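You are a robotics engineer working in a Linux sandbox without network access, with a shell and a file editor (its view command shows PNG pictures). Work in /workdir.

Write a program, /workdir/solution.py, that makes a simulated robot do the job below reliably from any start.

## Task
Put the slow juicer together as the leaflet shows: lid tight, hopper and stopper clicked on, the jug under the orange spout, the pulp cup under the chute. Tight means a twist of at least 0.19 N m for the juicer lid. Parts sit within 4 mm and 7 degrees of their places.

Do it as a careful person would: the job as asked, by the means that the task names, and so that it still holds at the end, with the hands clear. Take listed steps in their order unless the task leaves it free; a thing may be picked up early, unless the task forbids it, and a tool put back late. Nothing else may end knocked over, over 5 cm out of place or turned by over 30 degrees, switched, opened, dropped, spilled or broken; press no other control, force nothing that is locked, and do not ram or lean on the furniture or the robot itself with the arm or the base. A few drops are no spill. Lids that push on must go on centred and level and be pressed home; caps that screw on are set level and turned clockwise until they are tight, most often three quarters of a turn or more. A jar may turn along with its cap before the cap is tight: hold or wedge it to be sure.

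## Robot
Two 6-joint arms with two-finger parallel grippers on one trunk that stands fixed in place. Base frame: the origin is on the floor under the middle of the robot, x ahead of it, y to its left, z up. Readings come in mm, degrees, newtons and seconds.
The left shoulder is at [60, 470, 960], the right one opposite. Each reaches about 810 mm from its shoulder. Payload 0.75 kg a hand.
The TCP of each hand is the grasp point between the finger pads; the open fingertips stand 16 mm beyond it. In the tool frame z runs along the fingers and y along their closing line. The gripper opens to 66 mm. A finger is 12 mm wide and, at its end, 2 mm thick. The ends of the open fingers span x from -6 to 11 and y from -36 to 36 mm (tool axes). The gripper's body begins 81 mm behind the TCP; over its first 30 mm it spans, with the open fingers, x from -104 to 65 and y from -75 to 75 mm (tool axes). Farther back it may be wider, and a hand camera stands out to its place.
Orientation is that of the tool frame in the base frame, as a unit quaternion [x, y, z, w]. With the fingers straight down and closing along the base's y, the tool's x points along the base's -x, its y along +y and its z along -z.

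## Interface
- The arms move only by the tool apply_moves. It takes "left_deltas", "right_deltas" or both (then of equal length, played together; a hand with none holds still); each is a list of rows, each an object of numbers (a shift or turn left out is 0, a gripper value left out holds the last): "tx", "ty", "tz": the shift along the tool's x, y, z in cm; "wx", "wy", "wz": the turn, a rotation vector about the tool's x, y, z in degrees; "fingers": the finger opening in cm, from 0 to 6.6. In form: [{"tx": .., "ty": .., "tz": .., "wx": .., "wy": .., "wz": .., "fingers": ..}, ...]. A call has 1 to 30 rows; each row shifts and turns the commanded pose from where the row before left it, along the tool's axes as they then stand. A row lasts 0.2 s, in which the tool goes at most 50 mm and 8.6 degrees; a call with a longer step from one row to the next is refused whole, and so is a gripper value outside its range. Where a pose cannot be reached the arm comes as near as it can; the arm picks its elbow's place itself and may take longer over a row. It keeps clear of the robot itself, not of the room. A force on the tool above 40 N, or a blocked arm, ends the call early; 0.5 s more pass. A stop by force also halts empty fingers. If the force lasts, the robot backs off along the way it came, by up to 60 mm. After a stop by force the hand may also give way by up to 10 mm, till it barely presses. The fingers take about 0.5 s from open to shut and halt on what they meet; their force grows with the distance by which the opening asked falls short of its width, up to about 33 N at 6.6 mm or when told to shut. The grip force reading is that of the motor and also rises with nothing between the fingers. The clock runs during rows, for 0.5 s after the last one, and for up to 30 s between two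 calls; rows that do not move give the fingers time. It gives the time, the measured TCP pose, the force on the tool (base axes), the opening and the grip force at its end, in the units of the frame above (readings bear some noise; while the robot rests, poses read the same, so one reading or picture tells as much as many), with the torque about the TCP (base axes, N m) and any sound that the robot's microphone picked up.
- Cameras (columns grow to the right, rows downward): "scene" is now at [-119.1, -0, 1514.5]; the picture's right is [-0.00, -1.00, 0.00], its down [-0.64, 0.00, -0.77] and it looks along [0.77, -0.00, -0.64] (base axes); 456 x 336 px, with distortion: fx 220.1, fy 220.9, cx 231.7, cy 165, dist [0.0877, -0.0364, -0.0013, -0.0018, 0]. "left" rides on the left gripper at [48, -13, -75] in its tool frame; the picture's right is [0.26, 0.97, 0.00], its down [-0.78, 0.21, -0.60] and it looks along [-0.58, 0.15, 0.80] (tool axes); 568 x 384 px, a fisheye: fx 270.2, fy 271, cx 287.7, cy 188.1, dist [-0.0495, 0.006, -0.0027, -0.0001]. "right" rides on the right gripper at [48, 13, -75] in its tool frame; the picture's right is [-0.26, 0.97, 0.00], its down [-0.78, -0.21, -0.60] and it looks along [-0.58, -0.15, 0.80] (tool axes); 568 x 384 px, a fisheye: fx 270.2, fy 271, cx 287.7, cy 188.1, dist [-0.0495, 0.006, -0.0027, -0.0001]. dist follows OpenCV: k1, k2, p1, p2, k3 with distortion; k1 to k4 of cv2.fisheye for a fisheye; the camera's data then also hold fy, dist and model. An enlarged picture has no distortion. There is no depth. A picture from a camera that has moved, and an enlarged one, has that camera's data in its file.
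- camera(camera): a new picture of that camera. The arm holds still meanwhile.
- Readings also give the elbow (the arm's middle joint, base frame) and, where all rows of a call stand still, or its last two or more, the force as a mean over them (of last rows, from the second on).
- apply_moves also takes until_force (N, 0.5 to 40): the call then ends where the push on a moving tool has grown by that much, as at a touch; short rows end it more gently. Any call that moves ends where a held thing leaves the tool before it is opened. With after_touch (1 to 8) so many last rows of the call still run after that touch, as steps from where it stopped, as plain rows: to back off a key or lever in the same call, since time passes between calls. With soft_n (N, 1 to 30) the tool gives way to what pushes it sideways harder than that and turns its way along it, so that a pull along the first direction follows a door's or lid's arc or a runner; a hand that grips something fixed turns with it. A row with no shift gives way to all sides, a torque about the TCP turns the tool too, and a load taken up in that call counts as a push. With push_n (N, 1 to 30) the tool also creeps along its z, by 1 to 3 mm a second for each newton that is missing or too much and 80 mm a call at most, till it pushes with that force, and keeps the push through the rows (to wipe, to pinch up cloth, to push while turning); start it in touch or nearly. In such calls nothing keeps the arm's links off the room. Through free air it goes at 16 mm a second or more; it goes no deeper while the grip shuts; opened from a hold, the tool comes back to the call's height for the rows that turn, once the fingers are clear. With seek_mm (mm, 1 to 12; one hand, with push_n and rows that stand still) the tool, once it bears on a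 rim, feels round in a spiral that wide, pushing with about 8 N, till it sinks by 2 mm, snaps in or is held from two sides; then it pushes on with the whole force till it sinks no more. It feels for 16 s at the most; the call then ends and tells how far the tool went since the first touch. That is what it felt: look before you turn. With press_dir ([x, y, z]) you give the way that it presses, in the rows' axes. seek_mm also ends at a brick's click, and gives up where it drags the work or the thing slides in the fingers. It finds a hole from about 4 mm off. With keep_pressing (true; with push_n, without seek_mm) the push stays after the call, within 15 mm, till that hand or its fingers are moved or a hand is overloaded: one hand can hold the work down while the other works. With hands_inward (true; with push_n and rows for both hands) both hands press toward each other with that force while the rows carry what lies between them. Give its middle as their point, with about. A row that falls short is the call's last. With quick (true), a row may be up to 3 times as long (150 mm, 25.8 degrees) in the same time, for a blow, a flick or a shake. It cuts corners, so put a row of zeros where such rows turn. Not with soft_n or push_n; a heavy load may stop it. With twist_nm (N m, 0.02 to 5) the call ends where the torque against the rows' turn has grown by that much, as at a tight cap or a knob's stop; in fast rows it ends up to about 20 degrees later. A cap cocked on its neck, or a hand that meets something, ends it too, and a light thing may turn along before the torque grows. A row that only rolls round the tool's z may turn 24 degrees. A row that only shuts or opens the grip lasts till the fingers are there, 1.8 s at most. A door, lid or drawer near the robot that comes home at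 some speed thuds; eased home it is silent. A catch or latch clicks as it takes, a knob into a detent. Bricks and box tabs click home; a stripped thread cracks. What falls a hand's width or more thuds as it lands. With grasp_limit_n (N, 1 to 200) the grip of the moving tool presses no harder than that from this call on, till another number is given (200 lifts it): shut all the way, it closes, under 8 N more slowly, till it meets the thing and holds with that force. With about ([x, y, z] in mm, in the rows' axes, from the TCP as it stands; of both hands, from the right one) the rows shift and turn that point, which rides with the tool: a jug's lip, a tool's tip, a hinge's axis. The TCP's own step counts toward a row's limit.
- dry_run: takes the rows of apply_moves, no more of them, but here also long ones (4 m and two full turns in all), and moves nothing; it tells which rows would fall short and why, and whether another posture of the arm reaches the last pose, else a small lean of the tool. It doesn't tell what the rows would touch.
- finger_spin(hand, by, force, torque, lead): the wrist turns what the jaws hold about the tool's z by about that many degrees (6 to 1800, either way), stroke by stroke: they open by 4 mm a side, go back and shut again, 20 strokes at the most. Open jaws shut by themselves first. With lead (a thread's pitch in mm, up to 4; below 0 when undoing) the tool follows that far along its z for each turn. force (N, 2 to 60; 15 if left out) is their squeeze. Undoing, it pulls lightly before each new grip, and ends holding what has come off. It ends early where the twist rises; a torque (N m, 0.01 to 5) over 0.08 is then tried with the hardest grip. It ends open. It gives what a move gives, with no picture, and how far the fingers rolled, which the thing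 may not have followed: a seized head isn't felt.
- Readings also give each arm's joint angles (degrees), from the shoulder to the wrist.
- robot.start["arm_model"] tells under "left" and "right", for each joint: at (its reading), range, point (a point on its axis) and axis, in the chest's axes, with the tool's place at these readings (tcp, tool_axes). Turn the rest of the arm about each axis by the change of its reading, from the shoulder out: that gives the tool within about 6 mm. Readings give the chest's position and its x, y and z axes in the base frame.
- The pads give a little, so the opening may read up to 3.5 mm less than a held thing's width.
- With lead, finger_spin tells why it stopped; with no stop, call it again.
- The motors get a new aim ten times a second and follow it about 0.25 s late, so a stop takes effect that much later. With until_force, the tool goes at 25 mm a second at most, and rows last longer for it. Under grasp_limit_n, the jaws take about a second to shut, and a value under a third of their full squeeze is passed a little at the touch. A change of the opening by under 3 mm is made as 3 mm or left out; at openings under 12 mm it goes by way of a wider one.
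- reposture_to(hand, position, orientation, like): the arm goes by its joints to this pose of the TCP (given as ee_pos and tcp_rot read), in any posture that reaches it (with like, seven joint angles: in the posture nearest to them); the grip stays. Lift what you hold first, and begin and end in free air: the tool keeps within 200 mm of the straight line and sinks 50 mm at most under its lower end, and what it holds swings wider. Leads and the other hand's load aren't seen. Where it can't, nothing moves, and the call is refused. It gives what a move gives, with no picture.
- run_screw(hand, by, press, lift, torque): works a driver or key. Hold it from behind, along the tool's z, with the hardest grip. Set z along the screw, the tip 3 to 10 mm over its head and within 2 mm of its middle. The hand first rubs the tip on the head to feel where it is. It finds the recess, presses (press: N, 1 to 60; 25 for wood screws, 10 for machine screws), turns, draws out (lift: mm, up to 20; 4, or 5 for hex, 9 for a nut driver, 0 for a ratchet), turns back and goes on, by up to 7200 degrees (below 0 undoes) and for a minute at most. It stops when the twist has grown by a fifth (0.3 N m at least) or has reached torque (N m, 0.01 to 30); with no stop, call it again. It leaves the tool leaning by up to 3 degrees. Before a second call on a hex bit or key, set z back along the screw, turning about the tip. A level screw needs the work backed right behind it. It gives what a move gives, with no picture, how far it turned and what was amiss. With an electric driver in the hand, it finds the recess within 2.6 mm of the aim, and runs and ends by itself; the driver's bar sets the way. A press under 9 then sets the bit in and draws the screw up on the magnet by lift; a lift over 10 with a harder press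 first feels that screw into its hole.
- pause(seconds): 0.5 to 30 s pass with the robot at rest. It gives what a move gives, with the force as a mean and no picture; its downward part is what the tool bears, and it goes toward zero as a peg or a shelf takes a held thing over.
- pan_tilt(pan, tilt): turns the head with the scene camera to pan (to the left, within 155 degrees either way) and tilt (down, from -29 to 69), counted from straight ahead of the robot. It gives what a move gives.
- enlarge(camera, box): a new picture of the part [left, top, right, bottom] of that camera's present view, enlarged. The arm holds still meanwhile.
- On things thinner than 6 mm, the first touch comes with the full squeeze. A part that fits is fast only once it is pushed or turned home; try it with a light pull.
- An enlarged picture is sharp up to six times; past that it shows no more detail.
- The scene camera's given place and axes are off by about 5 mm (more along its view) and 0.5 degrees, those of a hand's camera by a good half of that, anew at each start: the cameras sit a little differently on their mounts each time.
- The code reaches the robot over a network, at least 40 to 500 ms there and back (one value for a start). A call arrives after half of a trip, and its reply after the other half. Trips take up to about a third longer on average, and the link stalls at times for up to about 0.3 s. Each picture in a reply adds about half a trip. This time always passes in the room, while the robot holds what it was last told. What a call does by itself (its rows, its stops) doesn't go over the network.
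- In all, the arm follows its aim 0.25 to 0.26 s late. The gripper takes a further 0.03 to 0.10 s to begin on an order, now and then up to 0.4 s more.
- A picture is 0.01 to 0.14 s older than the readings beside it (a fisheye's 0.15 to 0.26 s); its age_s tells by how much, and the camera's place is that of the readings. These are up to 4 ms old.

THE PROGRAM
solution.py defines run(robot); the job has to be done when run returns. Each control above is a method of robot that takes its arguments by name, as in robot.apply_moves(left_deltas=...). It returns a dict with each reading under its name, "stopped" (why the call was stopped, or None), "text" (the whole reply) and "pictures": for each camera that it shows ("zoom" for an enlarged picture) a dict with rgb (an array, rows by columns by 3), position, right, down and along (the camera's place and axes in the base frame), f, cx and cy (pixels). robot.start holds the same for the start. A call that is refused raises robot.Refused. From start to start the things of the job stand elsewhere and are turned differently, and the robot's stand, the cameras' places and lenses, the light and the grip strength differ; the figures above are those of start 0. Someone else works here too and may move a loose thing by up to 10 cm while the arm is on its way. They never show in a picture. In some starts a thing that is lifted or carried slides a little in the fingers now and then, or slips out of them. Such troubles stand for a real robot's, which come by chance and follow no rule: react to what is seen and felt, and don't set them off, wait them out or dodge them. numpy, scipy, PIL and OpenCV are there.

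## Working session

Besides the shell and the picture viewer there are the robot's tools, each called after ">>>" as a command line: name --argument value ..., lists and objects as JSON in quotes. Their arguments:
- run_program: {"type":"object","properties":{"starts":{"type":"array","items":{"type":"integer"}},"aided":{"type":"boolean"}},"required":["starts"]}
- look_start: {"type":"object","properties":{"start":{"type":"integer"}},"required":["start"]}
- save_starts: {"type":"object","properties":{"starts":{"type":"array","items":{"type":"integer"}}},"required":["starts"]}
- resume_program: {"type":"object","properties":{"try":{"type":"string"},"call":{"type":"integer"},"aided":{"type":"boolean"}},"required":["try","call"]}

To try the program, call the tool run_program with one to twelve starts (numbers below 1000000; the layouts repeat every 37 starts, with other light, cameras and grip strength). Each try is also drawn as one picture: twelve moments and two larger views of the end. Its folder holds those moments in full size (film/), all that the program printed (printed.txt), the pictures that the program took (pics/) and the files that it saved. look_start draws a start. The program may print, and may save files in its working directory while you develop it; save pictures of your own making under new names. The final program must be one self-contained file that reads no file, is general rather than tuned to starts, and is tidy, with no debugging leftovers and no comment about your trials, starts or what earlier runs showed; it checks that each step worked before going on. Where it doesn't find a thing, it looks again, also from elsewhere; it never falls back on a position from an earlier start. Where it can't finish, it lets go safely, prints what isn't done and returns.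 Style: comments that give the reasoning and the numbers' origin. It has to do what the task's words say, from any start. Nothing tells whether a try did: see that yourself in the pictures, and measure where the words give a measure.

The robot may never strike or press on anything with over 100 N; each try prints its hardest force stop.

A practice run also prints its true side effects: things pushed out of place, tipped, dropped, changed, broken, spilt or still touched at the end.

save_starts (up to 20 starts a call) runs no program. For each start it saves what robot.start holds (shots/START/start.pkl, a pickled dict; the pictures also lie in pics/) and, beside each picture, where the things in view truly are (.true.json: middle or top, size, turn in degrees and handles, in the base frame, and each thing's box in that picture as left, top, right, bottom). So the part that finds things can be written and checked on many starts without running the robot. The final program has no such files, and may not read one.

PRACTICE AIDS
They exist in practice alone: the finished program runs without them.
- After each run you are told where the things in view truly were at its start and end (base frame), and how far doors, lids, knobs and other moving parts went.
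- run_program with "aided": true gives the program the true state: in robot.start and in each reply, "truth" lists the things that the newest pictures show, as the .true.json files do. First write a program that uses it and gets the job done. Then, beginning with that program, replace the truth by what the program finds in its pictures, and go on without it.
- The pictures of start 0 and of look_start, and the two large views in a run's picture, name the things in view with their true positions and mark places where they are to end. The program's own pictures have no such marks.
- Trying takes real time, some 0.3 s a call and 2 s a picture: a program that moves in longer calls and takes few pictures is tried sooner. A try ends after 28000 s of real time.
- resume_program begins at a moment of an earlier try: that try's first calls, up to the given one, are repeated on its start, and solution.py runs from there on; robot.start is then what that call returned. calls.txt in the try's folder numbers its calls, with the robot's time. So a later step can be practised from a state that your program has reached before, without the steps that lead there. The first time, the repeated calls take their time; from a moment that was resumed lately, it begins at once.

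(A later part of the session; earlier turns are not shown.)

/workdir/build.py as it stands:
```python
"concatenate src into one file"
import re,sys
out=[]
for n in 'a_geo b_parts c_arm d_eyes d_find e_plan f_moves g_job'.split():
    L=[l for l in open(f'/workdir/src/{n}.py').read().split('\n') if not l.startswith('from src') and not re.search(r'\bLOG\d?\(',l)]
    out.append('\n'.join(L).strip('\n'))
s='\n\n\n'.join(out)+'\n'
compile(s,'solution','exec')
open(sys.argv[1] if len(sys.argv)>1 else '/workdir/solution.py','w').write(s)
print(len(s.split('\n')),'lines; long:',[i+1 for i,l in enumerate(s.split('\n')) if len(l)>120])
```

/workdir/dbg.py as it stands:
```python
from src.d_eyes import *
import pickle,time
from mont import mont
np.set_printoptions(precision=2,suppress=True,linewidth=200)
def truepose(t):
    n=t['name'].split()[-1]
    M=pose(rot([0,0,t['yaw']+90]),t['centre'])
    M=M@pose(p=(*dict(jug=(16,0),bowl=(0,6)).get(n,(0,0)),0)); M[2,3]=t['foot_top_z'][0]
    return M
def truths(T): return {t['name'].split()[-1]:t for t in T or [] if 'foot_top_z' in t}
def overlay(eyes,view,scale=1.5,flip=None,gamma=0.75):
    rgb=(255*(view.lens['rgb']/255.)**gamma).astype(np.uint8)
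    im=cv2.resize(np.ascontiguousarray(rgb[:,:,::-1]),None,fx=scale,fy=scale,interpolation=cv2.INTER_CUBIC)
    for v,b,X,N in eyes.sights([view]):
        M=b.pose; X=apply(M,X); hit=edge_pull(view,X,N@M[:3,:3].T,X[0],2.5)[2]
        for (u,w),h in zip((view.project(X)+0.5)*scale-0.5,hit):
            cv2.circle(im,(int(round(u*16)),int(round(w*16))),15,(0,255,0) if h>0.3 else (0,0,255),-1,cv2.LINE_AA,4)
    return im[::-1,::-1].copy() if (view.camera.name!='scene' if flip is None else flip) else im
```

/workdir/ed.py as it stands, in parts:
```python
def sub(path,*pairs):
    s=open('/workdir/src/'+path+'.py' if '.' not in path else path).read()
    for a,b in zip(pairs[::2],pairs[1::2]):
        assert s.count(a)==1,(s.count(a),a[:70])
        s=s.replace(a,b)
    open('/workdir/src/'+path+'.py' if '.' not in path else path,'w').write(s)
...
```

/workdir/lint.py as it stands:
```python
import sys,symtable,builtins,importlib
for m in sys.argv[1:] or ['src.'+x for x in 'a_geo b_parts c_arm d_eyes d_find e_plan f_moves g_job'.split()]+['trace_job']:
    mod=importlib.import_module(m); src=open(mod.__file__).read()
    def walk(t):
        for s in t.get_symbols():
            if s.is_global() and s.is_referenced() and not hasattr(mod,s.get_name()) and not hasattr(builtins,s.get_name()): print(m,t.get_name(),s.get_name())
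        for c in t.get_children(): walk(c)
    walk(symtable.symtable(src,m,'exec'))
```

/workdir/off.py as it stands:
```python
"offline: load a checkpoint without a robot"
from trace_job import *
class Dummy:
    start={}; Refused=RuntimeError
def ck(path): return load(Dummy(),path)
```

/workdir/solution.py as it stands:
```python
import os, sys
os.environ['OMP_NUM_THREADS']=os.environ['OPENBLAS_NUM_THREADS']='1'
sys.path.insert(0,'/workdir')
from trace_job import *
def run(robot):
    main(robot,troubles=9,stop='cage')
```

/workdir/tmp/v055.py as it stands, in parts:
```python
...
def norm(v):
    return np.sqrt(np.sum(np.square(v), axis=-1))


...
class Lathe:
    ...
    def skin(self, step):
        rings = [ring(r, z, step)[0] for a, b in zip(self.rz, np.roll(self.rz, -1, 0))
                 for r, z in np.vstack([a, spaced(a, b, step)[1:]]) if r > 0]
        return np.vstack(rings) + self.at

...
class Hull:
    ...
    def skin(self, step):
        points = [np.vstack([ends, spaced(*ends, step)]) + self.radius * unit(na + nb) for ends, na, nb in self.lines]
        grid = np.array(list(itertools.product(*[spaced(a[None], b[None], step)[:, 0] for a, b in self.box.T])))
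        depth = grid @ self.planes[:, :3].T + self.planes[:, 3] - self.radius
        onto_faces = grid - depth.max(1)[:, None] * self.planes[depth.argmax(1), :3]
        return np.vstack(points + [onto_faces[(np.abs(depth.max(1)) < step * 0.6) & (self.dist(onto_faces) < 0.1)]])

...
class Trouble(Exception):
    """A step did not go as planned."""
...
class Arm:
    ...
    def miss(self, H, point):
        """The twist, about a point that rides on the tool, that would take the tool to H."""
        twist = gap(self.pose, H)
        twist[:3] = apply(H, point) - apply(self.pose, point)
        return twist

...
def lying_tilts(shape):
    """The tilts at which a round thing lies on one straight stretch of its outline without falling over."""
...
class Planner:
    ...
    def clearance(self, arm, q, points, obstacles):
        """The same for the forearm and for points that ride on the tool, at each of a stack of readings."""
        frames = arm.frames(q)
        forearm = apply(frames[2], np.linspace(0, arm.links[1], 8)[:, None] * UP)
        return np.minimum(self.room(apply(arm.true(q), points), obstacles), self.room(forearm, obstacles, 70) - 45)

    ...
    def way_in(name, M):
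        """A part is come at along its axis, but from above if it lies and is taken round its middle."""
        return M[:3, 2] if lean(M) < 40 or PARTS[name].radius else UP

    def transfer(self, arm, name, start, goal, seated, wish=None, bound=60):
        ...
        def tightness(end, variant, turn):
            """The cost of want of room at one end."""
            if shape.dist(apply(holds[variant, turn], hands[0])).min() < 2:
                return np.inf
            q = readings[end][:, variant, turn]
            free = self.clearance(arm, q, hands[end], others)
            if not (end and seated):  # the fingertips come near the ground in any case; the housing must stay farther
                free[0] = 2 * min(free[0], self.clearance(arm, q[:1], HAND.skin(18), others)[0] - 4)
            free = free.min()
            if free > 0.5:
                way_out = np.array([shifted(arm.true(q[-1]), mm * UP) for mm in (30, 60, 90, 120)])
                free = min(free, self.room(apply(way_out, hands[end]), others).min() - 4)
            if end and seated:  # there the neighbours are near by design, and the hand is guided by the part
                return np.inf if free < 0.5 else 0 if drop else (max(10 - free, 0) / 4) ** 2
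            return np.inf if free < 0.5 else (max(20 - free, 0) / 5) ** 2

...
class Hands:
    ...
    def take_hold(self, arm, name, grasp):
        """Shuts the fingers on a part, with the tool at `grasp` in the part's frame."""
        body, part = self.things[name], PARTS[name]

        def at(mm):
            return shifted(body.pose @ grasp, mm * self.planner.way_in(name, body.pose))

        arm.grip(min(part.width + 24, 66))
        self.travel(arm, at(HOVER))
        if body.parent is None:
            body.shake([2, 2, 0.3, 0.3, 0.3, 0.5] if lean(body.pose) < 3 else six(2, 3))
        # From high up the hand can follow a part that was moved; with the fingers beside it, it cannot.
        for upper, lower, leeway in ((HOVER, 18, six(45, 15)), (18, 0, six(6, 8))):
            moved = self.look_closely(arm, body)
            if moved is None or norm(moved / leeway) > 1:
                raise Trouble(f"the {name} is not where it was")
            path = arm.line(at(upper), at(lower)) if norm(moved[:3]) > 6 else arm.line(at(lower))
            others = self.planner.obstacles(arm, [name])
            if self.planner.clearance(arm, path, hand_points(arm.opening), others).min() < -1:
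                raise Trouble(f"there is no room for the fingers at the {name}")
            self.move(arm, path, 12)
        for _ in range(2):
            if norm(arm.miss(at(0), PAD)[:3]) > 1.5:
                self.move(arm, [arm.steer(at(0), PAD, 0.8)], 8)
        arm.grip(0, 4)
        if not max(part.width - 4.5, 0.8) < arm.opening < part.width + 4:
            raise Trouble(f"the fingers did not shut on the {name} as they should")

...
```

```bash
cd /workdir && cat ed.py; grep -n -B2 -A8 "def skin" src/a_geo.py | head -70; cat tmp/mc.py; cat src/d_find.py
```

```text
def sub(path,*pairs):
    s=open('/workdir/src/'+path+'.py' if '.' not in path else path).read()
    for a,b in zip(pairs[::2],pairs[1::2]):
        assert s.count(a)==1,(s.count(a),a[:70])
        s=s.replace(a,b)
    open('/workdir/src/'+path+'.py' if '.' not in path else path,'w').write(s)
def redo(path,name,new):
    "replace the def of this name (method or function)"
    import re
    p='/workdir/src/'+path+'.py'; s=open(p).read()
    m=re.search(r'^( *)def '+name+r'\(',s,re.M); ind=m.group(1)
    e=re.compile(r'^(?: {0,%d})\S'%len(ind),re.M).search(s,s.index('\n',m.start())+1)
    end=e.start() if e else len(s); tail=s[m.start():end]; blank=tail[len(tail.rstrip('\n')):]
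    s=s[:m.start()]+(new.strip('\n')+blank if new.strip() else '')+s[end:]
    open(p,'w').write(s)
148-        return self.table[i, j] + np.hypot(r - rc, z - zc)
149-
150:    def skin(self, step):
151-        rings = [ring(r, z, step)[0] for a, b in zip(self.rz, np.roll(self.rz, -1, 0))
152-                 for r, z in np.vstack([a, spaced(a, b, step)[1:]]) if r > 0]
153-        return np.vstack(rings) + self.at
154-
155-    def edges(self, eye, step):
156-        eye, out = eye - self.at, []
157-        for i, (r, z) in enumerate(self.rz):
158-            na, nb = self.normal[i - 1], self.normal[i]
--
202-        return (P @ self.planes[:, :3].T + self.planes[:, 3]).max(-1) - self.radius
203-
204:    def skin(self, step):
205-        points = [np.vstack([ends, spaced(*ends, step)]) + self.radius * unit(na + nb) for ends, na, nb in self.lines]
206-        grid = np.array(list(itertools.product(*[spaced(a[None], b[None], step)[:, 0] for a, b in self.box.T])))
207-        depth = grid @ self.planes[:, :3].T + self.planes[:, 3] - self.radius
208-        onto_faces = grid - depth.max(1)[:, None] * self.planes[depth.argmax(1), :3]
209-        return np.vstack(points + [onto_faces[(np.abs(depth.max(1)) < step * 0.6) & (self.dist(onto_faces) < 0.1)]])
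210-
211-    def edges(self, eye, step):
212-        out = []
--
242-        return d - self.radius
243-
244:    def skin(self, step):
245-        middle = np.vstack([spaced(a, b, step) for a, b in zip(self.path, self.path[1:])])
246-        return np.vstack([middle + self.radius * d for d in np.vstack([np.eye(3), -np.eye(3)])])
247-
248-    def edges(self, eye, step):
249-        out = []
250-        for a, b in zip(self.path, self.path[1:]):
251-            X = spaced(a, b, step)
252-            N = np.tile(unit(np.cross(b - a, eye - a)), (len(X), 1))
--
267-        return np.min([s.dist(P) for s in self.solids], 0)
268-
269:    def skin(self, step):
270-        """Points on the surface, about one to each cube of this size."""
271-        if step not in self.skins:
272-            P = np.vstack([s.skin(step) for s in self.solids])
273-            P = P[np.argsort(-norm(P - self.middle))]
274-            self.skins[step] = P[np.unique(np.round(P / step), axis=0, return_index=True)[1]]
275-        return self.skins[step]
276-
277-    def edges(self, eye, step):
"python3 tmp/mc.py name tilt first last"
import sys; args=sys.argv[1:]; sys.argv=sys.argv[:1]; sys.path.insert(0,'/workdir')
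import fake,time
from fake import *
name,tilt=args[0],float(args[1])
for k in range(int(args[2]),int(args[3])+1):
    J,new=make(k%36); rng=np.random.default_rng(k+int(tilt)); t=time.process_time()
    for a in J.arms: a.q=J.home(a)
    order=list(PARTS)
    for n in order[:order.index(name)]:
        J.things[n].put(J.seat(n),six(0,0)); J.passed.add(n); J.fast.add(n)
    b=J.things[name]; c=apply(b.pose,b.shape.middle*UP)
    b.put(rested(J.things['board'],b.shape,spin(rng.uniform(0,360))@hinge(1,tilt),c[None])[0],six(0,0))
    ok=False
    for tr in range(3):
        try: J.fit(name); ok=True; break
        except J.setbacks as e: W['notes'].append(f'!!{e}'[:40]); J.recover()
    print(k,'ok' if ok else 'FAIL',new[:2].astype(int),(c-new)[:2].round().astype(int),f'{time.process_time()-t:.0f}s','; '.join(W['notes'])[:150],flush=True)
from src.d_eyes import *
# ----------------------------------------------------------------------------
# Finding things anywhere on the table: each is tried at every place, and in
# every way that it can rest, for edges of its outline beside its colour.
# ----------------------------------------------------------------------------

def grid(xs, ys, step):
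    return np.stack(np.meshgrid(np.arange(*xs, step), np.arange(*ys, step), [0.0]), -1).reshape(-1, 3)


def ground(board, P):
    """The height of what lies under the points: the board or the table."""
    on = np.all(np.abs(apply(inv(board.pose), P)[..., :2]) < board.shape.box[1, :2], -1)
    return board.pose[2, 3] + on * board.shape.box[1, 2]


def lying_tilts(shape):
    """The tilts at which a round thing lies on one straight stretch of its outline without falling over."""
    rz = np.vstack([s.rz for s in shape.solids if isinstance(s, Lathe) and not s.at.any()])
    rim = rz[ConvexHull(rz).vertices]
    along, middle = np.roll(rim, -1, 0) - rim, np.array([0, shape.middle[2]]) - rim
    under = np.sum(middle * unit(along), 1)
    tilts = np.degrees(np.arctan2(along[:, 1], along[:, 0]))
    return [t for t in tilts[(under > -3) & (under < norm(along) + 3) & (norm(along) > 6)] if t > 30]


def rested(board, shape, attitude, places):
    """Poses of a shape in this attitude, let down with its middle over each of the places."""
    P, places = apply(attitude, shape.skin(5) - shape.middle * UP), places * [1, 1, 0]
    low = P[ConvexHull(P).vertices]
    low = low[low[:, 2] < low[:, 2].min() + 13]
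    poses = np.tile(attitude @ pose(p=-shape.middle * UP), (len(places), 1, 1))
    poses[:, :3, 3] += places + (ground(board, places[:, None] + low) - low[:, 2]).max(1)[:, None] * UP
    return poses


class Search:
    SURE = 0.5  # the share of its edges that a thing must show; where it truly is, it shows 0.6 to 0.9

    def __init__(self, eyes, views, around=None, within=np.inf):
        """A search all over the table or within so many mm of a point. A narrow one is made on a finer grid."""
        self.eyes, self.views, self.board = eyes, views, eyes.things["board"]
        self.around, self.within, self.fine = around, within, within < 30

    def wood(self, view):
        """The board's colour in this picture, which stands for the light and the camera's cast."""
        uv = view.project(apply(self.board.pose, grid((-150, 151), (-380, 381), 20)))
        tones = view.sample(uv[None])[0][view.shows(uv)]
        return np.median(tones if len(tones) > 20 else view.tones.reshape(-1, 3), 0)

    def unexplained(self, view, name):
        """How near each pixel is to this thing's colour; 0 where something known is."""
        like = view.likeness(self.wood(view) + COLOURS[name])
        for shape, M, _ in self.eyes.screens(view, self.board):
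            for solid in shape.solids:
                P = apply(M, solid.skin(25))
                uv = view.project(P[(P - view.pose[:3, 3]) @ view.pose[:3, 2] > 0])
                if len(uv):
                    outline = cv2.convexHull(np.int32(np.clip(uv, -2000, 4000).round()))
                    cv2.fillConvexPoly(like, outline, 0)
                    cv2.polylines(like, [outline], True, 0, 5)
        return like

    def scores(self, shape, poses, maps):
        """How well the pictures agree with each of these poses, which differ in place only."""
        total, cells = np.zeros(len(poses)), np.unique(poses[:, :2, 3] // 160, axis=0, return_inverse=True)[1].ravel()
        for cell, (view, edges) in itertools.product(range(cells.max() + 1), zip(self.views, maps)):
            k = np.nonzero(cells == cell)[0]
            M = poses[k].mean(0)
            X, N = visible_edges(view, shape, M, spacing=8)
            if len(X):
                uv = view.project(apply(poses[k], X))
                score = view.agreement(edges, uv, view.across(apply(M, X), N @ M[:3, :3].T)[1])
                total[k] += np.where(view.shows(uv).mean(1) > 0.6, np.maximum(score, 0), 0)
        return total

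    def peaks(self, shape, poses, scores, count):
        """The best poses that are not in a known thing's place, nor near a better one."""
        out = []
        for k in np.argsort(-scores)[:1000]:
            P = apply(poses[k], shape.skin(12))
            taken = any(b.shape.dist(apply(inv(b.pose), P)).min() < -3 or norm(b.pose[:3, 3] - poses[k][:3, 3]) < 25
                        for b in self.eyes.things.values() if b.known and b is not self.board)
            apart = np.sort([norm(apply(M, shape.skin(12)) - P).max() for M in out] + [1e3, 1e3])
            if not taken and (apart[0] > 10 if self.fine else apart[0] > 25 and apart[1] > 130):
                out.append(poses[k])
                LOG2('        score',scores[k].round(2),poses[k][:3,3].round())
                if len(out) == count:
                    break
        return out

    def board_guess(self):
        """The board is yellower than the table. That counts only where wood shows on both sides of its outline."""
        view, places, sides = self.views[0], grid((300, 750), (-300, 300), 4) + (TABLE + 12) * UP, []
        wood = view.likeness(np.median(view.sample(view.project(places)[None])[0], 0))
        image = np.dstack([wood, view.tones[..., 2]])
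        corners = self.board.shape.box[1] * np.array([(-1, -1, 0), (1, -1, 0), (1, 1, 0), (-1, 1, 0)])
        for a, b in zip(corners, np.roll(corners, -1, 0)):
            X, outward = places[:, None] + spaced(a, b, norm(b - a) / 40), np.cross(unit(b - a), UP)
            inner, outer = (view.sample(view.project(X + mm * outward), image).T for mm in (-8, 8))
            sides.append(np.mean(np.minimum(inner[0], outer[0]) * np.tanh((inner[1] - outer[1]) / 0.08), 0))
        both_ways = np.maximum(sides[0] + sides[2], 0) * np.maximum(sides[1] + sides[3], 0)
        return pose(p=places[both_ways.argmax()] - 12 * UP)

    def guesses(self, name):
        """Poses of a thing with their sd: standing ones first, then those that lean on the board's edge or lie."""
        if name == "board":
            yield self.board_guess(), [8, 8, 0.3, 0.1, 0.1, 1]
            return
        shape = Shape(*[s for s in SHAPES[name].solids if isinstance(s, Lathe) and not s.at.any()])
        middle = self.board.pose[:3, 3] if self.around is None else self.around
        places = grid((-24, 25), (-24, 25), 2) if self.fine else grid((-230, 280), (-600, 601), 5)
        places = places[norm(places) <= self.within] + middle * [1, 1, 0]
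        places = places[LEAFLET.dist(apply(inv(self.board.pose), places + (TABLE + 10) * UP)) > 10]
        maps, fill, P = [], 0, places + (TABLE + 12 + 0.8 * shape.middle[2]) * UP
        for view in self.views:
            view.follow()
            like, uv = self.unexplained(view, name), view.project(P)
            maps.append(view.edge_maps(4) * cv2.dilate(np.minimum(2 * like, 1), np.ones((7, 7))))
            blobs = cv2.GaussianBlur(like, (0, 0), 0.2 * shape.reach)
            fill = fill + view.sample(uv[None], blobs)[0, :, 0] * view.shows(uv)
        poses = rested(self.board, shape, np.eye(4), places)
        poses = poses[poses[:, 2, 3] < ground(self.board, places) + 1]
        standing = self.peaks(shape, poses, self.scores(shape, poses, maps), 3)
        for M in standing[:1]:
            yield self.turned(name, M), [5, 5, 0.3, 0.3, 0.3, 3]
        near, foot = places[np.argsort(-fill)[:900]], shape.solids[-1].rz[1, 0]
        for tilts, sd in (((11, 15, 20), [7, 7, 0.5, 4, 4, 4]), (lying_tilts(shape), [5, 5, 1.5, 4, 4, 8])):
            sets = []
            for tilt, way in itertools.product(tilts, range(0, 360, 20)):
                poses = rested(self.board, shape, spin(way) @ hinge(1, tilt) @ spin(-way), near)
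                if tilt < 30:  # leaning, it has one side of its foot on the table and the other over the board
                    low, high = (apply(poses, apply(spin(way), (s * foot, 0, 0))[None])[:, 0] for s in (1, -1))
                    poses = poses[(low[:, 2] < TABLE + 4) & (ground(self.board, high) > TABLE + 6)]
                if len(poses) and (tilt < 175 or way == 0):
                    sets.append(poses)
            if sets:
                scores = np.concatenate([self.scores(shape, poses, maps) for poses in sets])
                for M in self.peaks(shape, np.vstack(sets), scores, 3):
                    yield self.turned(name, M), sd
        for M in standing[1:]:
            yield self.turned(name, M), [5, 5, 0.3, 0.3, 0.3, 3]

    def turned(self, name, M):
        """The pose turned about its axis so that the part's orange piece lies on the most orange."""
        if name not in PARTS or not PARTS[name].period:
            return M
        poses = M @ spin(wrap(np.arange(0, PARTS[name].period, 2), PARTS[name].period))
        P, total = apply(poses, SHAPES[name].solids[-1].skin(5)), 0
        if PARTS[name].period == 180:
            P = np.concatenate([P, apply(poses @ spin(180), SHAPES[name].solids[-1].skin(5))], 1)
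        for view in self.views:
            uv = view.project(P)
            orange = cv2.GaussianBlur(view.likeness(self.wood(view) + ORANGE), (0, 0), 2)
            total = total + (view.sample(uv, orange)[..., 0] * view.shows(uv)).mean(1)
        return poses[np.argmax(total)]

    def find(self, name, guesses=None):
        """Fits each guess to the pictures, and keeps the best if enough of its edges are there."""
        body, belief = self.eyes.things[name], self.eyes.belief

        def result(bonus=0.0):
            """From one side a standing thing may look like a tilted one, so that has to fit better."""
            merit = body.support + bonus - np.interp(lean(body.pose), (4, 8, 40), (0, 0.04, 0.12))
            return merit, body.support, body.local, belief.x, belief.cov

        before, best = (belief.x, belief.cov), result(0.02) if self.fine else None
        body.forget()
        for M, sd in guesses or self.guesses(name):
            belief.x, belief.cov = before[0].copy(), before[1].copy()
            body.put(M, six(0, 0))
            P = apply(M, body.shape.skin(8))
            body.shake(sd, P[P[:, 2] < P[:, 2].min() + 1].mean(0))  # it stays on the ground where it touches
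            points = self.eyes.register(self.views, [body]).get(body, 0)
            LOG2('     ',name,apply(M,body.shape.middle*UP).round(),round(lean(M)),'->',apply(body.pose,body.shape.middle*UP).round(),round(lean(body.pose)),points,round(body.support,2))
            shown = points > 12 and body.support > (FAINT if name == "board" else self.SURE)
            if shown and (not best or result()[0] > best[0]):
                best = result()
            body.local, (belief.x, belief.cov) = None, before
            if best and best[0] > self.SURE + (0.25 if self.fine else 0.15):
                break
        if best:
            body.support, body.local, belief.x, belief.cov = best[1:]
        return body.known
```

```bash
cd /workdir && cat > tmp/e.py <<'EOF'
from ed import *
sub('e_plan','''            if not (end and seated):  # the fingertips come near the ground in any case; the housing must stay farther
                free[0] = 2 * min(free[0], self.clearance(arm, q[:1], HAND.skin(18), others)[0] - 4)
''','''            if not (end and seated) and free.min() > 0.25:
                # The fingertips come near the ground in any case; the housing must stay farther. Its points are
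                # set closely here, or a cup's rim could pass between them.
                free[0] = 2 * min(free[0], self.clearance(arm, q[:1], HAND.skin(7), others)[0] - 4)
''')
sub('f_moves','''        for _ in range(2):
            if norm(arm.miss(at(0), PAD)[:3]) > 1.5:
''','''        if arm.miss(at(0), PAD)[:3] @ self.planner.way_in(name, body.pose) < -8:  # in free air it lags 5 mm at most
            raise Trouble(f"something holds the hand up above the {name}")
        for _ in range(2):
            if norm(arm.miss(at(0), PAD)[:3]) > 1.5:
''')
EOF
PYTHONPATH=. python3 tmp/e.py; nproc; cat fake.py | head -70; cat > t54.py <<'EOF'
from off import *
for n in PARTS: print(n,np.round(lying_tilts(SHAPES[n])))
EOF
./py t54.py
```

```text
2
"python3 fake.py first last [v]: kinematic dry run of the whole job with perfect knowledge"
import os; os.environ['OMP_NUM_THREADS']=os.environ['OPENBLAS_NUM_THREADS']='1'
import sys,json,glob,traceback
from dbg import *
from src.g_job import *
import src.g_job as G, src.f_moves as F, src.d_eyes as DE, src.c_arm as CA
V=len(sys.argv)>3
START=pickle.load(open('shots/0/start.pkl','rb'))
def layout(s):
    T={}
    for f in glob.glob(f'shots/{s}/pics/*.true.json'):
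        d=json.load(open(f)); T.update(truths(d if isinstance(d,list) else d.get('things',d)))
    return T
LAY=[layout(s) for s in range(36)]
class R:
    start=START; Refused=RuntimeError
W={}
def run_(self,path,pace=30,touching=False,**o):
    J=W['J']; last=self.q; qs=[]
    for g in path:
        qs+=list(np.linspace(last,g,int(stride(self.tool(last),self.tool(g))/15)+2)[1:]); last=g
    qs=np.array(qs)
    if np.any(qs<self.LOW-4)or np.any(qs>self.HIGH+3): W['notes'].append(f'limit@{W["cur"]}{qs.min(0).round()}{qs.max(0).round()}')
    if pace>=25 and not touching and 'motor' in J.things and J.things['motor'].known:
        c=J.planner.clearance(self,qs,J.planner.carried(self),J.planner.obstacles(self))
        if c.min()<3 and W['cur']!='lid' and c.min()<min(c[0],c[-1])-0.5: W['notes'].append(f'close@{W["cur"]} {c.min():.0f}')
    W['n']+=1; W['len']+=len(qs); self.q=np.array(path[-1]); self.reply={'text':'','left_torque':0,'right_torque':0}
    if 'twist_nm' in o:
        W['tw']+=1
        if W['tw']>3: self.q=np.array(path[0]); return 'torque'
    if W.get('click') and pace==5: self.snapped=True
def grip(self,opening,rows=2,**o):
    J=W['J']
    if opening==0:
        P=apply(self.pose,PAD); d,n=min((float(b.shape.dist(apply(inv(b.pose),P[None]))[0]),n) for n,b in J.things.items() if n in PARTS and b.known)
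        if n=='lid' or W['cur']=='lid' and norm(P-apply(J.things['lid'].pose,(0,0,50)))<8: n,d='lid',0
        opening=PARTS[n].width if d<3 else 0
    self.opening=opening
    for s,f in self.fingers.items(): f.local=pose(p=(0,s*opening/2,0))
CA.Arm.run=run_; CA.Arm.grip=grip; CA.Arm.relax=lambda s:None
F.Hands.look=lambda s,*a,**k:[]; DE.Eyes.refit=lambda *a,**k:None; DE.Eyes.aim_head=lambda *a:None
F.Hands.survey=lambda s:[s.rest(a) for a in s.arms]
import src.e_plan as EP; G.LOG=lambda *a:None; EP.LOG=lambda *a:W["notes"].append(W["cur"]+str(a))
def wrapm(cls,name,pre=None,post=None):
    f=getattr(cls,name)
    def g(self,*a,**k):
        if pre: pre(self,*a)
        try: out=f(self,*a,**k)
        finally:
            if name=='click': W['click']=0
        if post: out=post(self,out,*a)
        return out
    setattr(cls,name,g)
wrapm(G.Job,'fit',lambda J,n:W.update(cur=n,low=0))
wrapm(G.Job,'click',lambda J,*a:W.update(click=1))
def sd(J,arm,goal):
    W['b']=arm.held
    W['notes'].append(f'{arm.held.name[:4]}>{(goal[:2,3]-J.things["motor"].pose[:2,3]).round().astype(int)}/{lean(goal):.0f}')
def sd2(J,o,arm,goal):
    b=W['b']
    if 95<lean(goal)<130: b.put(rested(J.things['board'],b.shape,spin(np.degrees(np.arctan2(goal[1,2],goal[0,2])))@hinge(1,min(lying_tilts(b.shape),key=lambda a:abs(a-90))),apply(goal,b.shape.middle*UP)[None])[0],six(0,0))
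wrapm(G.Job,'set_down',sd,sd2)
DF_find=Search.find; Search.find=lambda *a:True
def planned(J,way,name,*a):
    if not a and way and (way.cost>7 or V): W['notes'].append(f'{name} {way.arm.side[0]} {way.cost:.0f}')
    return way
wrapm(G.Job,'way_to_seat',None,planned)
low=F.Hands.lower
def lower(J,arm,at,point,end,*a):
    if W['cur']=='auger' and arm.held and W['low']<15 and norm((arm.held.pose-J.seat('auger'))[:2,3])<5:
cup [88.]
jug [88.]
sieve []
bowl [89.]
stopper [ 59.  90. 180.]
cage [90.]
strainer [74.]
auger [119. 180.]
lid [124.]
hopper [65.]
pusher [ 82. 107. 180.]
```

```bash
cd /workdir && cat ff.sh; (timeout 570 bash ff.sh 0 17 > tmp/ff1.txt 2>&1); cut -c1-150 tmp/ff1.txt
```

```text
a=$1; b=$2; m=$(( (a+b)/2 ))
(python3 fake.py $a $m $3 > tmp/f0.txt 2>&1 & python3 fake.py $((m+1)) $b $3 > tmp/f1.txt 2>&1; wait); cat tmp/f0.txt tmp/f1.txt
0 [421 -30] 245 8s siev>[ -35 -225]/0; stop>[-65  95]/0
1 [421 120] 247 16s siev>[ -35 -225]/0; stop>[ -65 -180]/0; hopper r 9
2 [471 -80] 254 45s siev>[ -10 -250]/0; stop>[-65 345]/90; stop>[-65  95]/0
3 [371  20] 239 29s stop>[160  20]/0; stopper r 9
4 [471 -30] 236 13s stop>[-65  95]/0
5 [471  70] 237 13s stop>[ -65 -180]/0
6 [371 120] 245 4s siev>[ -35 -225]/0; stop>[ -65 -180]/0
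7 [421  70] 236 7s stop>[ -65 -180]/0
8 [421  20] 236 18s stop>[-65 120]/0; stopper r 8
9 [371  20] 247 29s siev>[  15 -225]/0; stop>[160  -5]/0
10 [471  70] 238 13s stop>[ -65 -180]/0
11 [421  20] 245 13s siev>[  15 -250]/0; stop>[-65  95]/0
12 [371 120] 244 6s siev>[ -35 -250]/0; stop>[ -65 -180]/0
13 [421 -30] 237 7s stop>[-65 170]/0
14 [421  70] 245 17s siev>[  15 -225]/0; stop>[ -65 -205]/0
15 [371  70] 238 22s stop>[135 -30]/0
16 [421 -30] 246 17s siev>[  15 -250]/0; stop>[-65 120]/0
17 [421 -30] 246 14s siev>[ -35 -250]/0; stop>[-65 170]/0
```

```bash
cd /workdir && (timeout 570 bash ff.sh 18 35 > tmp/ff2.txt 2>&1); cut -c1-150 tmp/ff2.txt
```

```text
18 [371  20] 236 25s stop>[160  -5]/0
19 [371 -30] 234 22s stop>[160  -5]/0
20 [421 -80] 236 5s stop>[-65 170]/0
21 [371  20] 238 27s stop>[160  -5]/0
22 [371  70] 246 51s stop>[110  70]/0; stop>[160 -30]/0
23 [371  20] 235 31s stop>[160  -5]/0
24 [371  20] 235 21s stop>[160 -30]/0
25 [421  70] 245 55s stop>[  4 346]/110; stop>[ -65 -180]/0
26 [421 -30] 243 13s siev>[ 115 -100]/0; stop>[-65  95]/0
27 [371 -30] 244 12s siev>[ -10 -250]/0; stop>[-65 170]/0; stopper r 9
28 [421  70] 236 15s stop>[ -65 -205]/0
29 [421  20] 245 18s siev>[  15 -250]/0; stop>[ -65 -180]/0
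30 [371  20] 255 54s siev>[ -35 -250]/0; stop>[ 54 346]/110; stop>[160  -5]/0
31 [371  20] 238 25s stop>[160  -5]/0
32 [371 -30] 236 17s stop>[160  20]/0
33 [421 -30] 245 16s siev>[ -35 -250]/0; stop>[-65  95]/0
34 [421 -30] 246 12s siev>[  15 -250]/0; stop>[-65 120]/0
35 [371  20] 247 22s siev>[  15 -250]/0; stop>[160  -5]/0
```

```bash
cd /workdir && (for s in "cup 88" "hopper 65" "strainer 74" "pusher 82"; do echo "== $s"; timeout 130 ./py tmp/mc.py $s 0 3; done > tmp/m0.txt 2>&1 & for s in "jug 88" "cage 90" "auger 119" "lid 124"; do echo "== $s"; timeout 130 ./py tmp/mc.py $s 0 3; done > tmp/m1.txt 2>&1; wait); cat tmp/m0.txt tmp/m1.txt | cut -c1-170
```

```text
== cup 88
== hopper 65
0 FAIL [421 -30] [ 221 -381] 20s !!there is no way to bring the hopper to; !!there is no way to bring the hopper to; !!there is no way to bring the hopper to
1 ok [421 120] [ 148 -378] 6s hopper r 14; hopp>[ -30 -245]/0
2 ok [471 -80] [ 194 -380] 0s 
3 ok [371  20] [ 199 -379] 0s 
== strainer 74
0 FAIL [421 -30] [253 362] 29s !!there is no way to bring the strainer ; !!there is no way to bring the strainer ; !!there is no way to bring the strainer 
1 ok [421 120] [183 335] 0s 
2 FAIL [471 -80] [175 387] 21s !!there is no way to bring the strainer ; !!there is no way to bring the strainer ; !!there is no way to bring the strainer 
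3 ok [371  20] [195 380] 0s 
== pusher 82
0 ok [421 -30] [  9 433] 1s 
1 ok [421 120] [-19 246] 1s 
2 ok [471 -80] [-43 222] 1s pusher l 8
3 ok [371  20] [-43 222] 0s 
== jug 88
0 ok [421 -30] [  10 -338] 1s siev>[  40 -225]/0
1 ok [421 120] [  14 -394] 1s siev>[ -35 -225]/0; jug r 24; jug('   ROUTE END', array([25.  ,  0.75]))
2 ok [471 -80] [ -58 -367] 1s siev>[  15 -250]/0
3 ok [371  20] [   9 -416] 1s 
== cage 90
0 ok [421 -30] [183 195] 0s 
1 ok [421 120] [183 195] 1s cage l 13
2 FAIL [471 -80] [197 189] 100s auge>[ 79 164]/0; auge>[ 29 189]/0; !!there is no way to bring the cage to i; !!there is no way to bring the cage to i; !!there is no way 
== auger 119
0 ok [421 -30] [ 99 433] 26s auge>[104 339]/119; auge>[-46 214]/0
1 ok [421 120] [ 65 370] 6s auge>[ 54 339]/0
2 FAIL [471 -80] [ 55 222] 51s push>[-50 285]/0; !!there is no way to bring the auger to ; !!there is no way to bring the auger to ; !!there is no way to bring the auger 
== lid 124
0 ok [421 -30] [ 169 -227] 12s lid r 15; lid('   ROUTE END', array([25.  , -1.89]))
1 ok [421 120] [ 183 -215] 14s lid r 23; lid('   ROUTE END', array([25. , -1.6]))
2 FAIL [471 -80] [ 162 -202] 36s !!there is no way to bring the lid to it; !!there is no way to bring the lid to it; !!there is no way to bring the lid to it
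```

```bash
cd /workdir; ls pics | head -40; ls tmp | grep -i -E "leaf|top" | head
```

```text
top.npy
top.png
```

View /workdir/tmp/top.png

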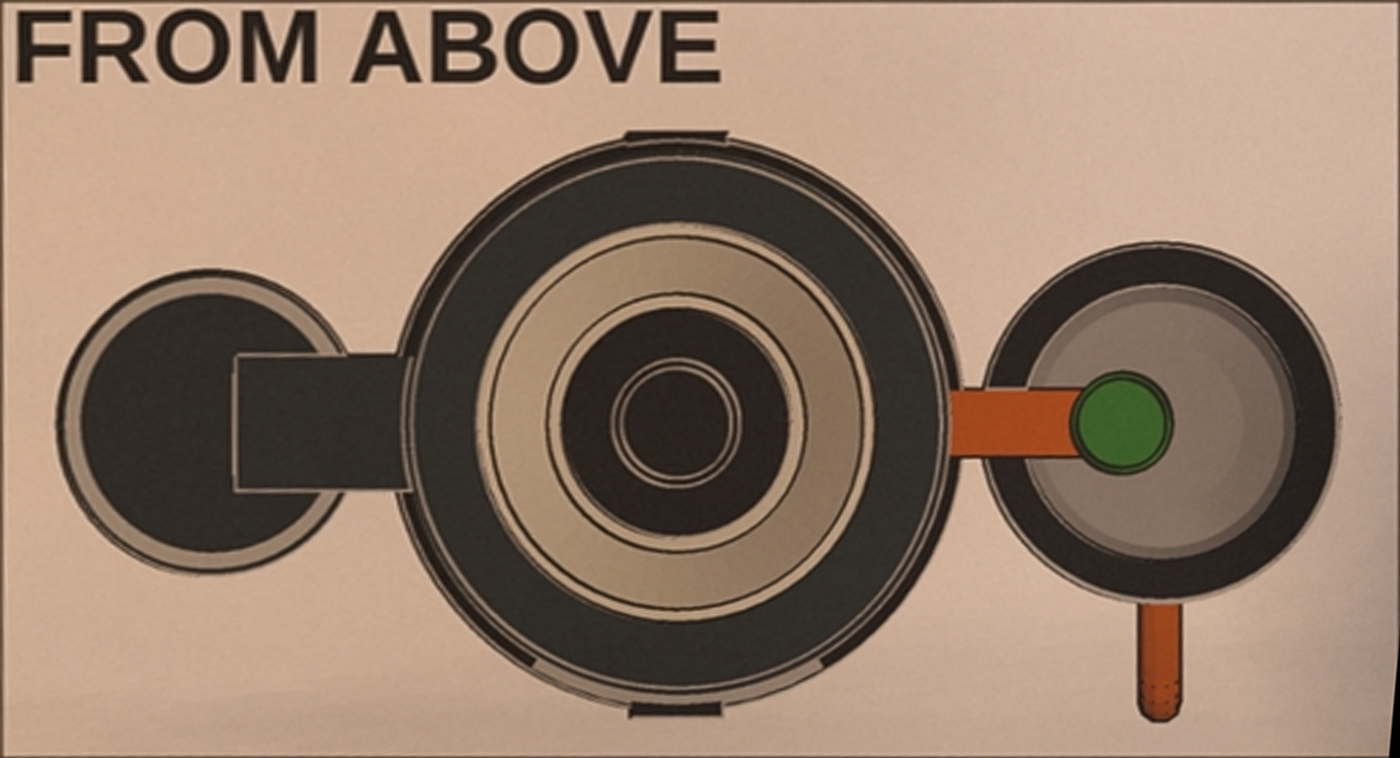

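```bash
cd /workdir && python3 build.py && ./py lint.py | tail -6; cp solution.py tmp/v057.py && rm -rf tmp/src_057 && cp -r src tmp/src_057; diff tmp/v055.py tmp/v057.py
```

```text
2260 lines; long: []
src.b_parts top side
src.b_parts top z
src.b_parts top x
src.b_parts top y
1455,1456c1455,1458
<             if not (end and seated):  # the fingertips come near the ground in any case; the housing must stay farther
<                 free[0] = 2 * min(free[0], self.clearance(arm, q[:1], HAND.skin(18), others)[0] - 4)
---
>             if not (end and seated) and free.min() > 0.25:
>                 # The fingertips come near the ground in any case; the housing must stay farther. Its points are
>                 # set closely here, or a cup's rim could pass between them.
>                 free[0] = 2 * min(free[0], self.clearance(arm, q[:1], HAND.skin(7), others)[0] - 4)
1695a1698,1699
>         if arm.miss(at(0), PAD)[:3] @ self.planner.way_in(name, body.pose) < -8:  # in free air it lags 5 mm at most
>             raise Trouble(f"something holds the hand up above the {name}")
```

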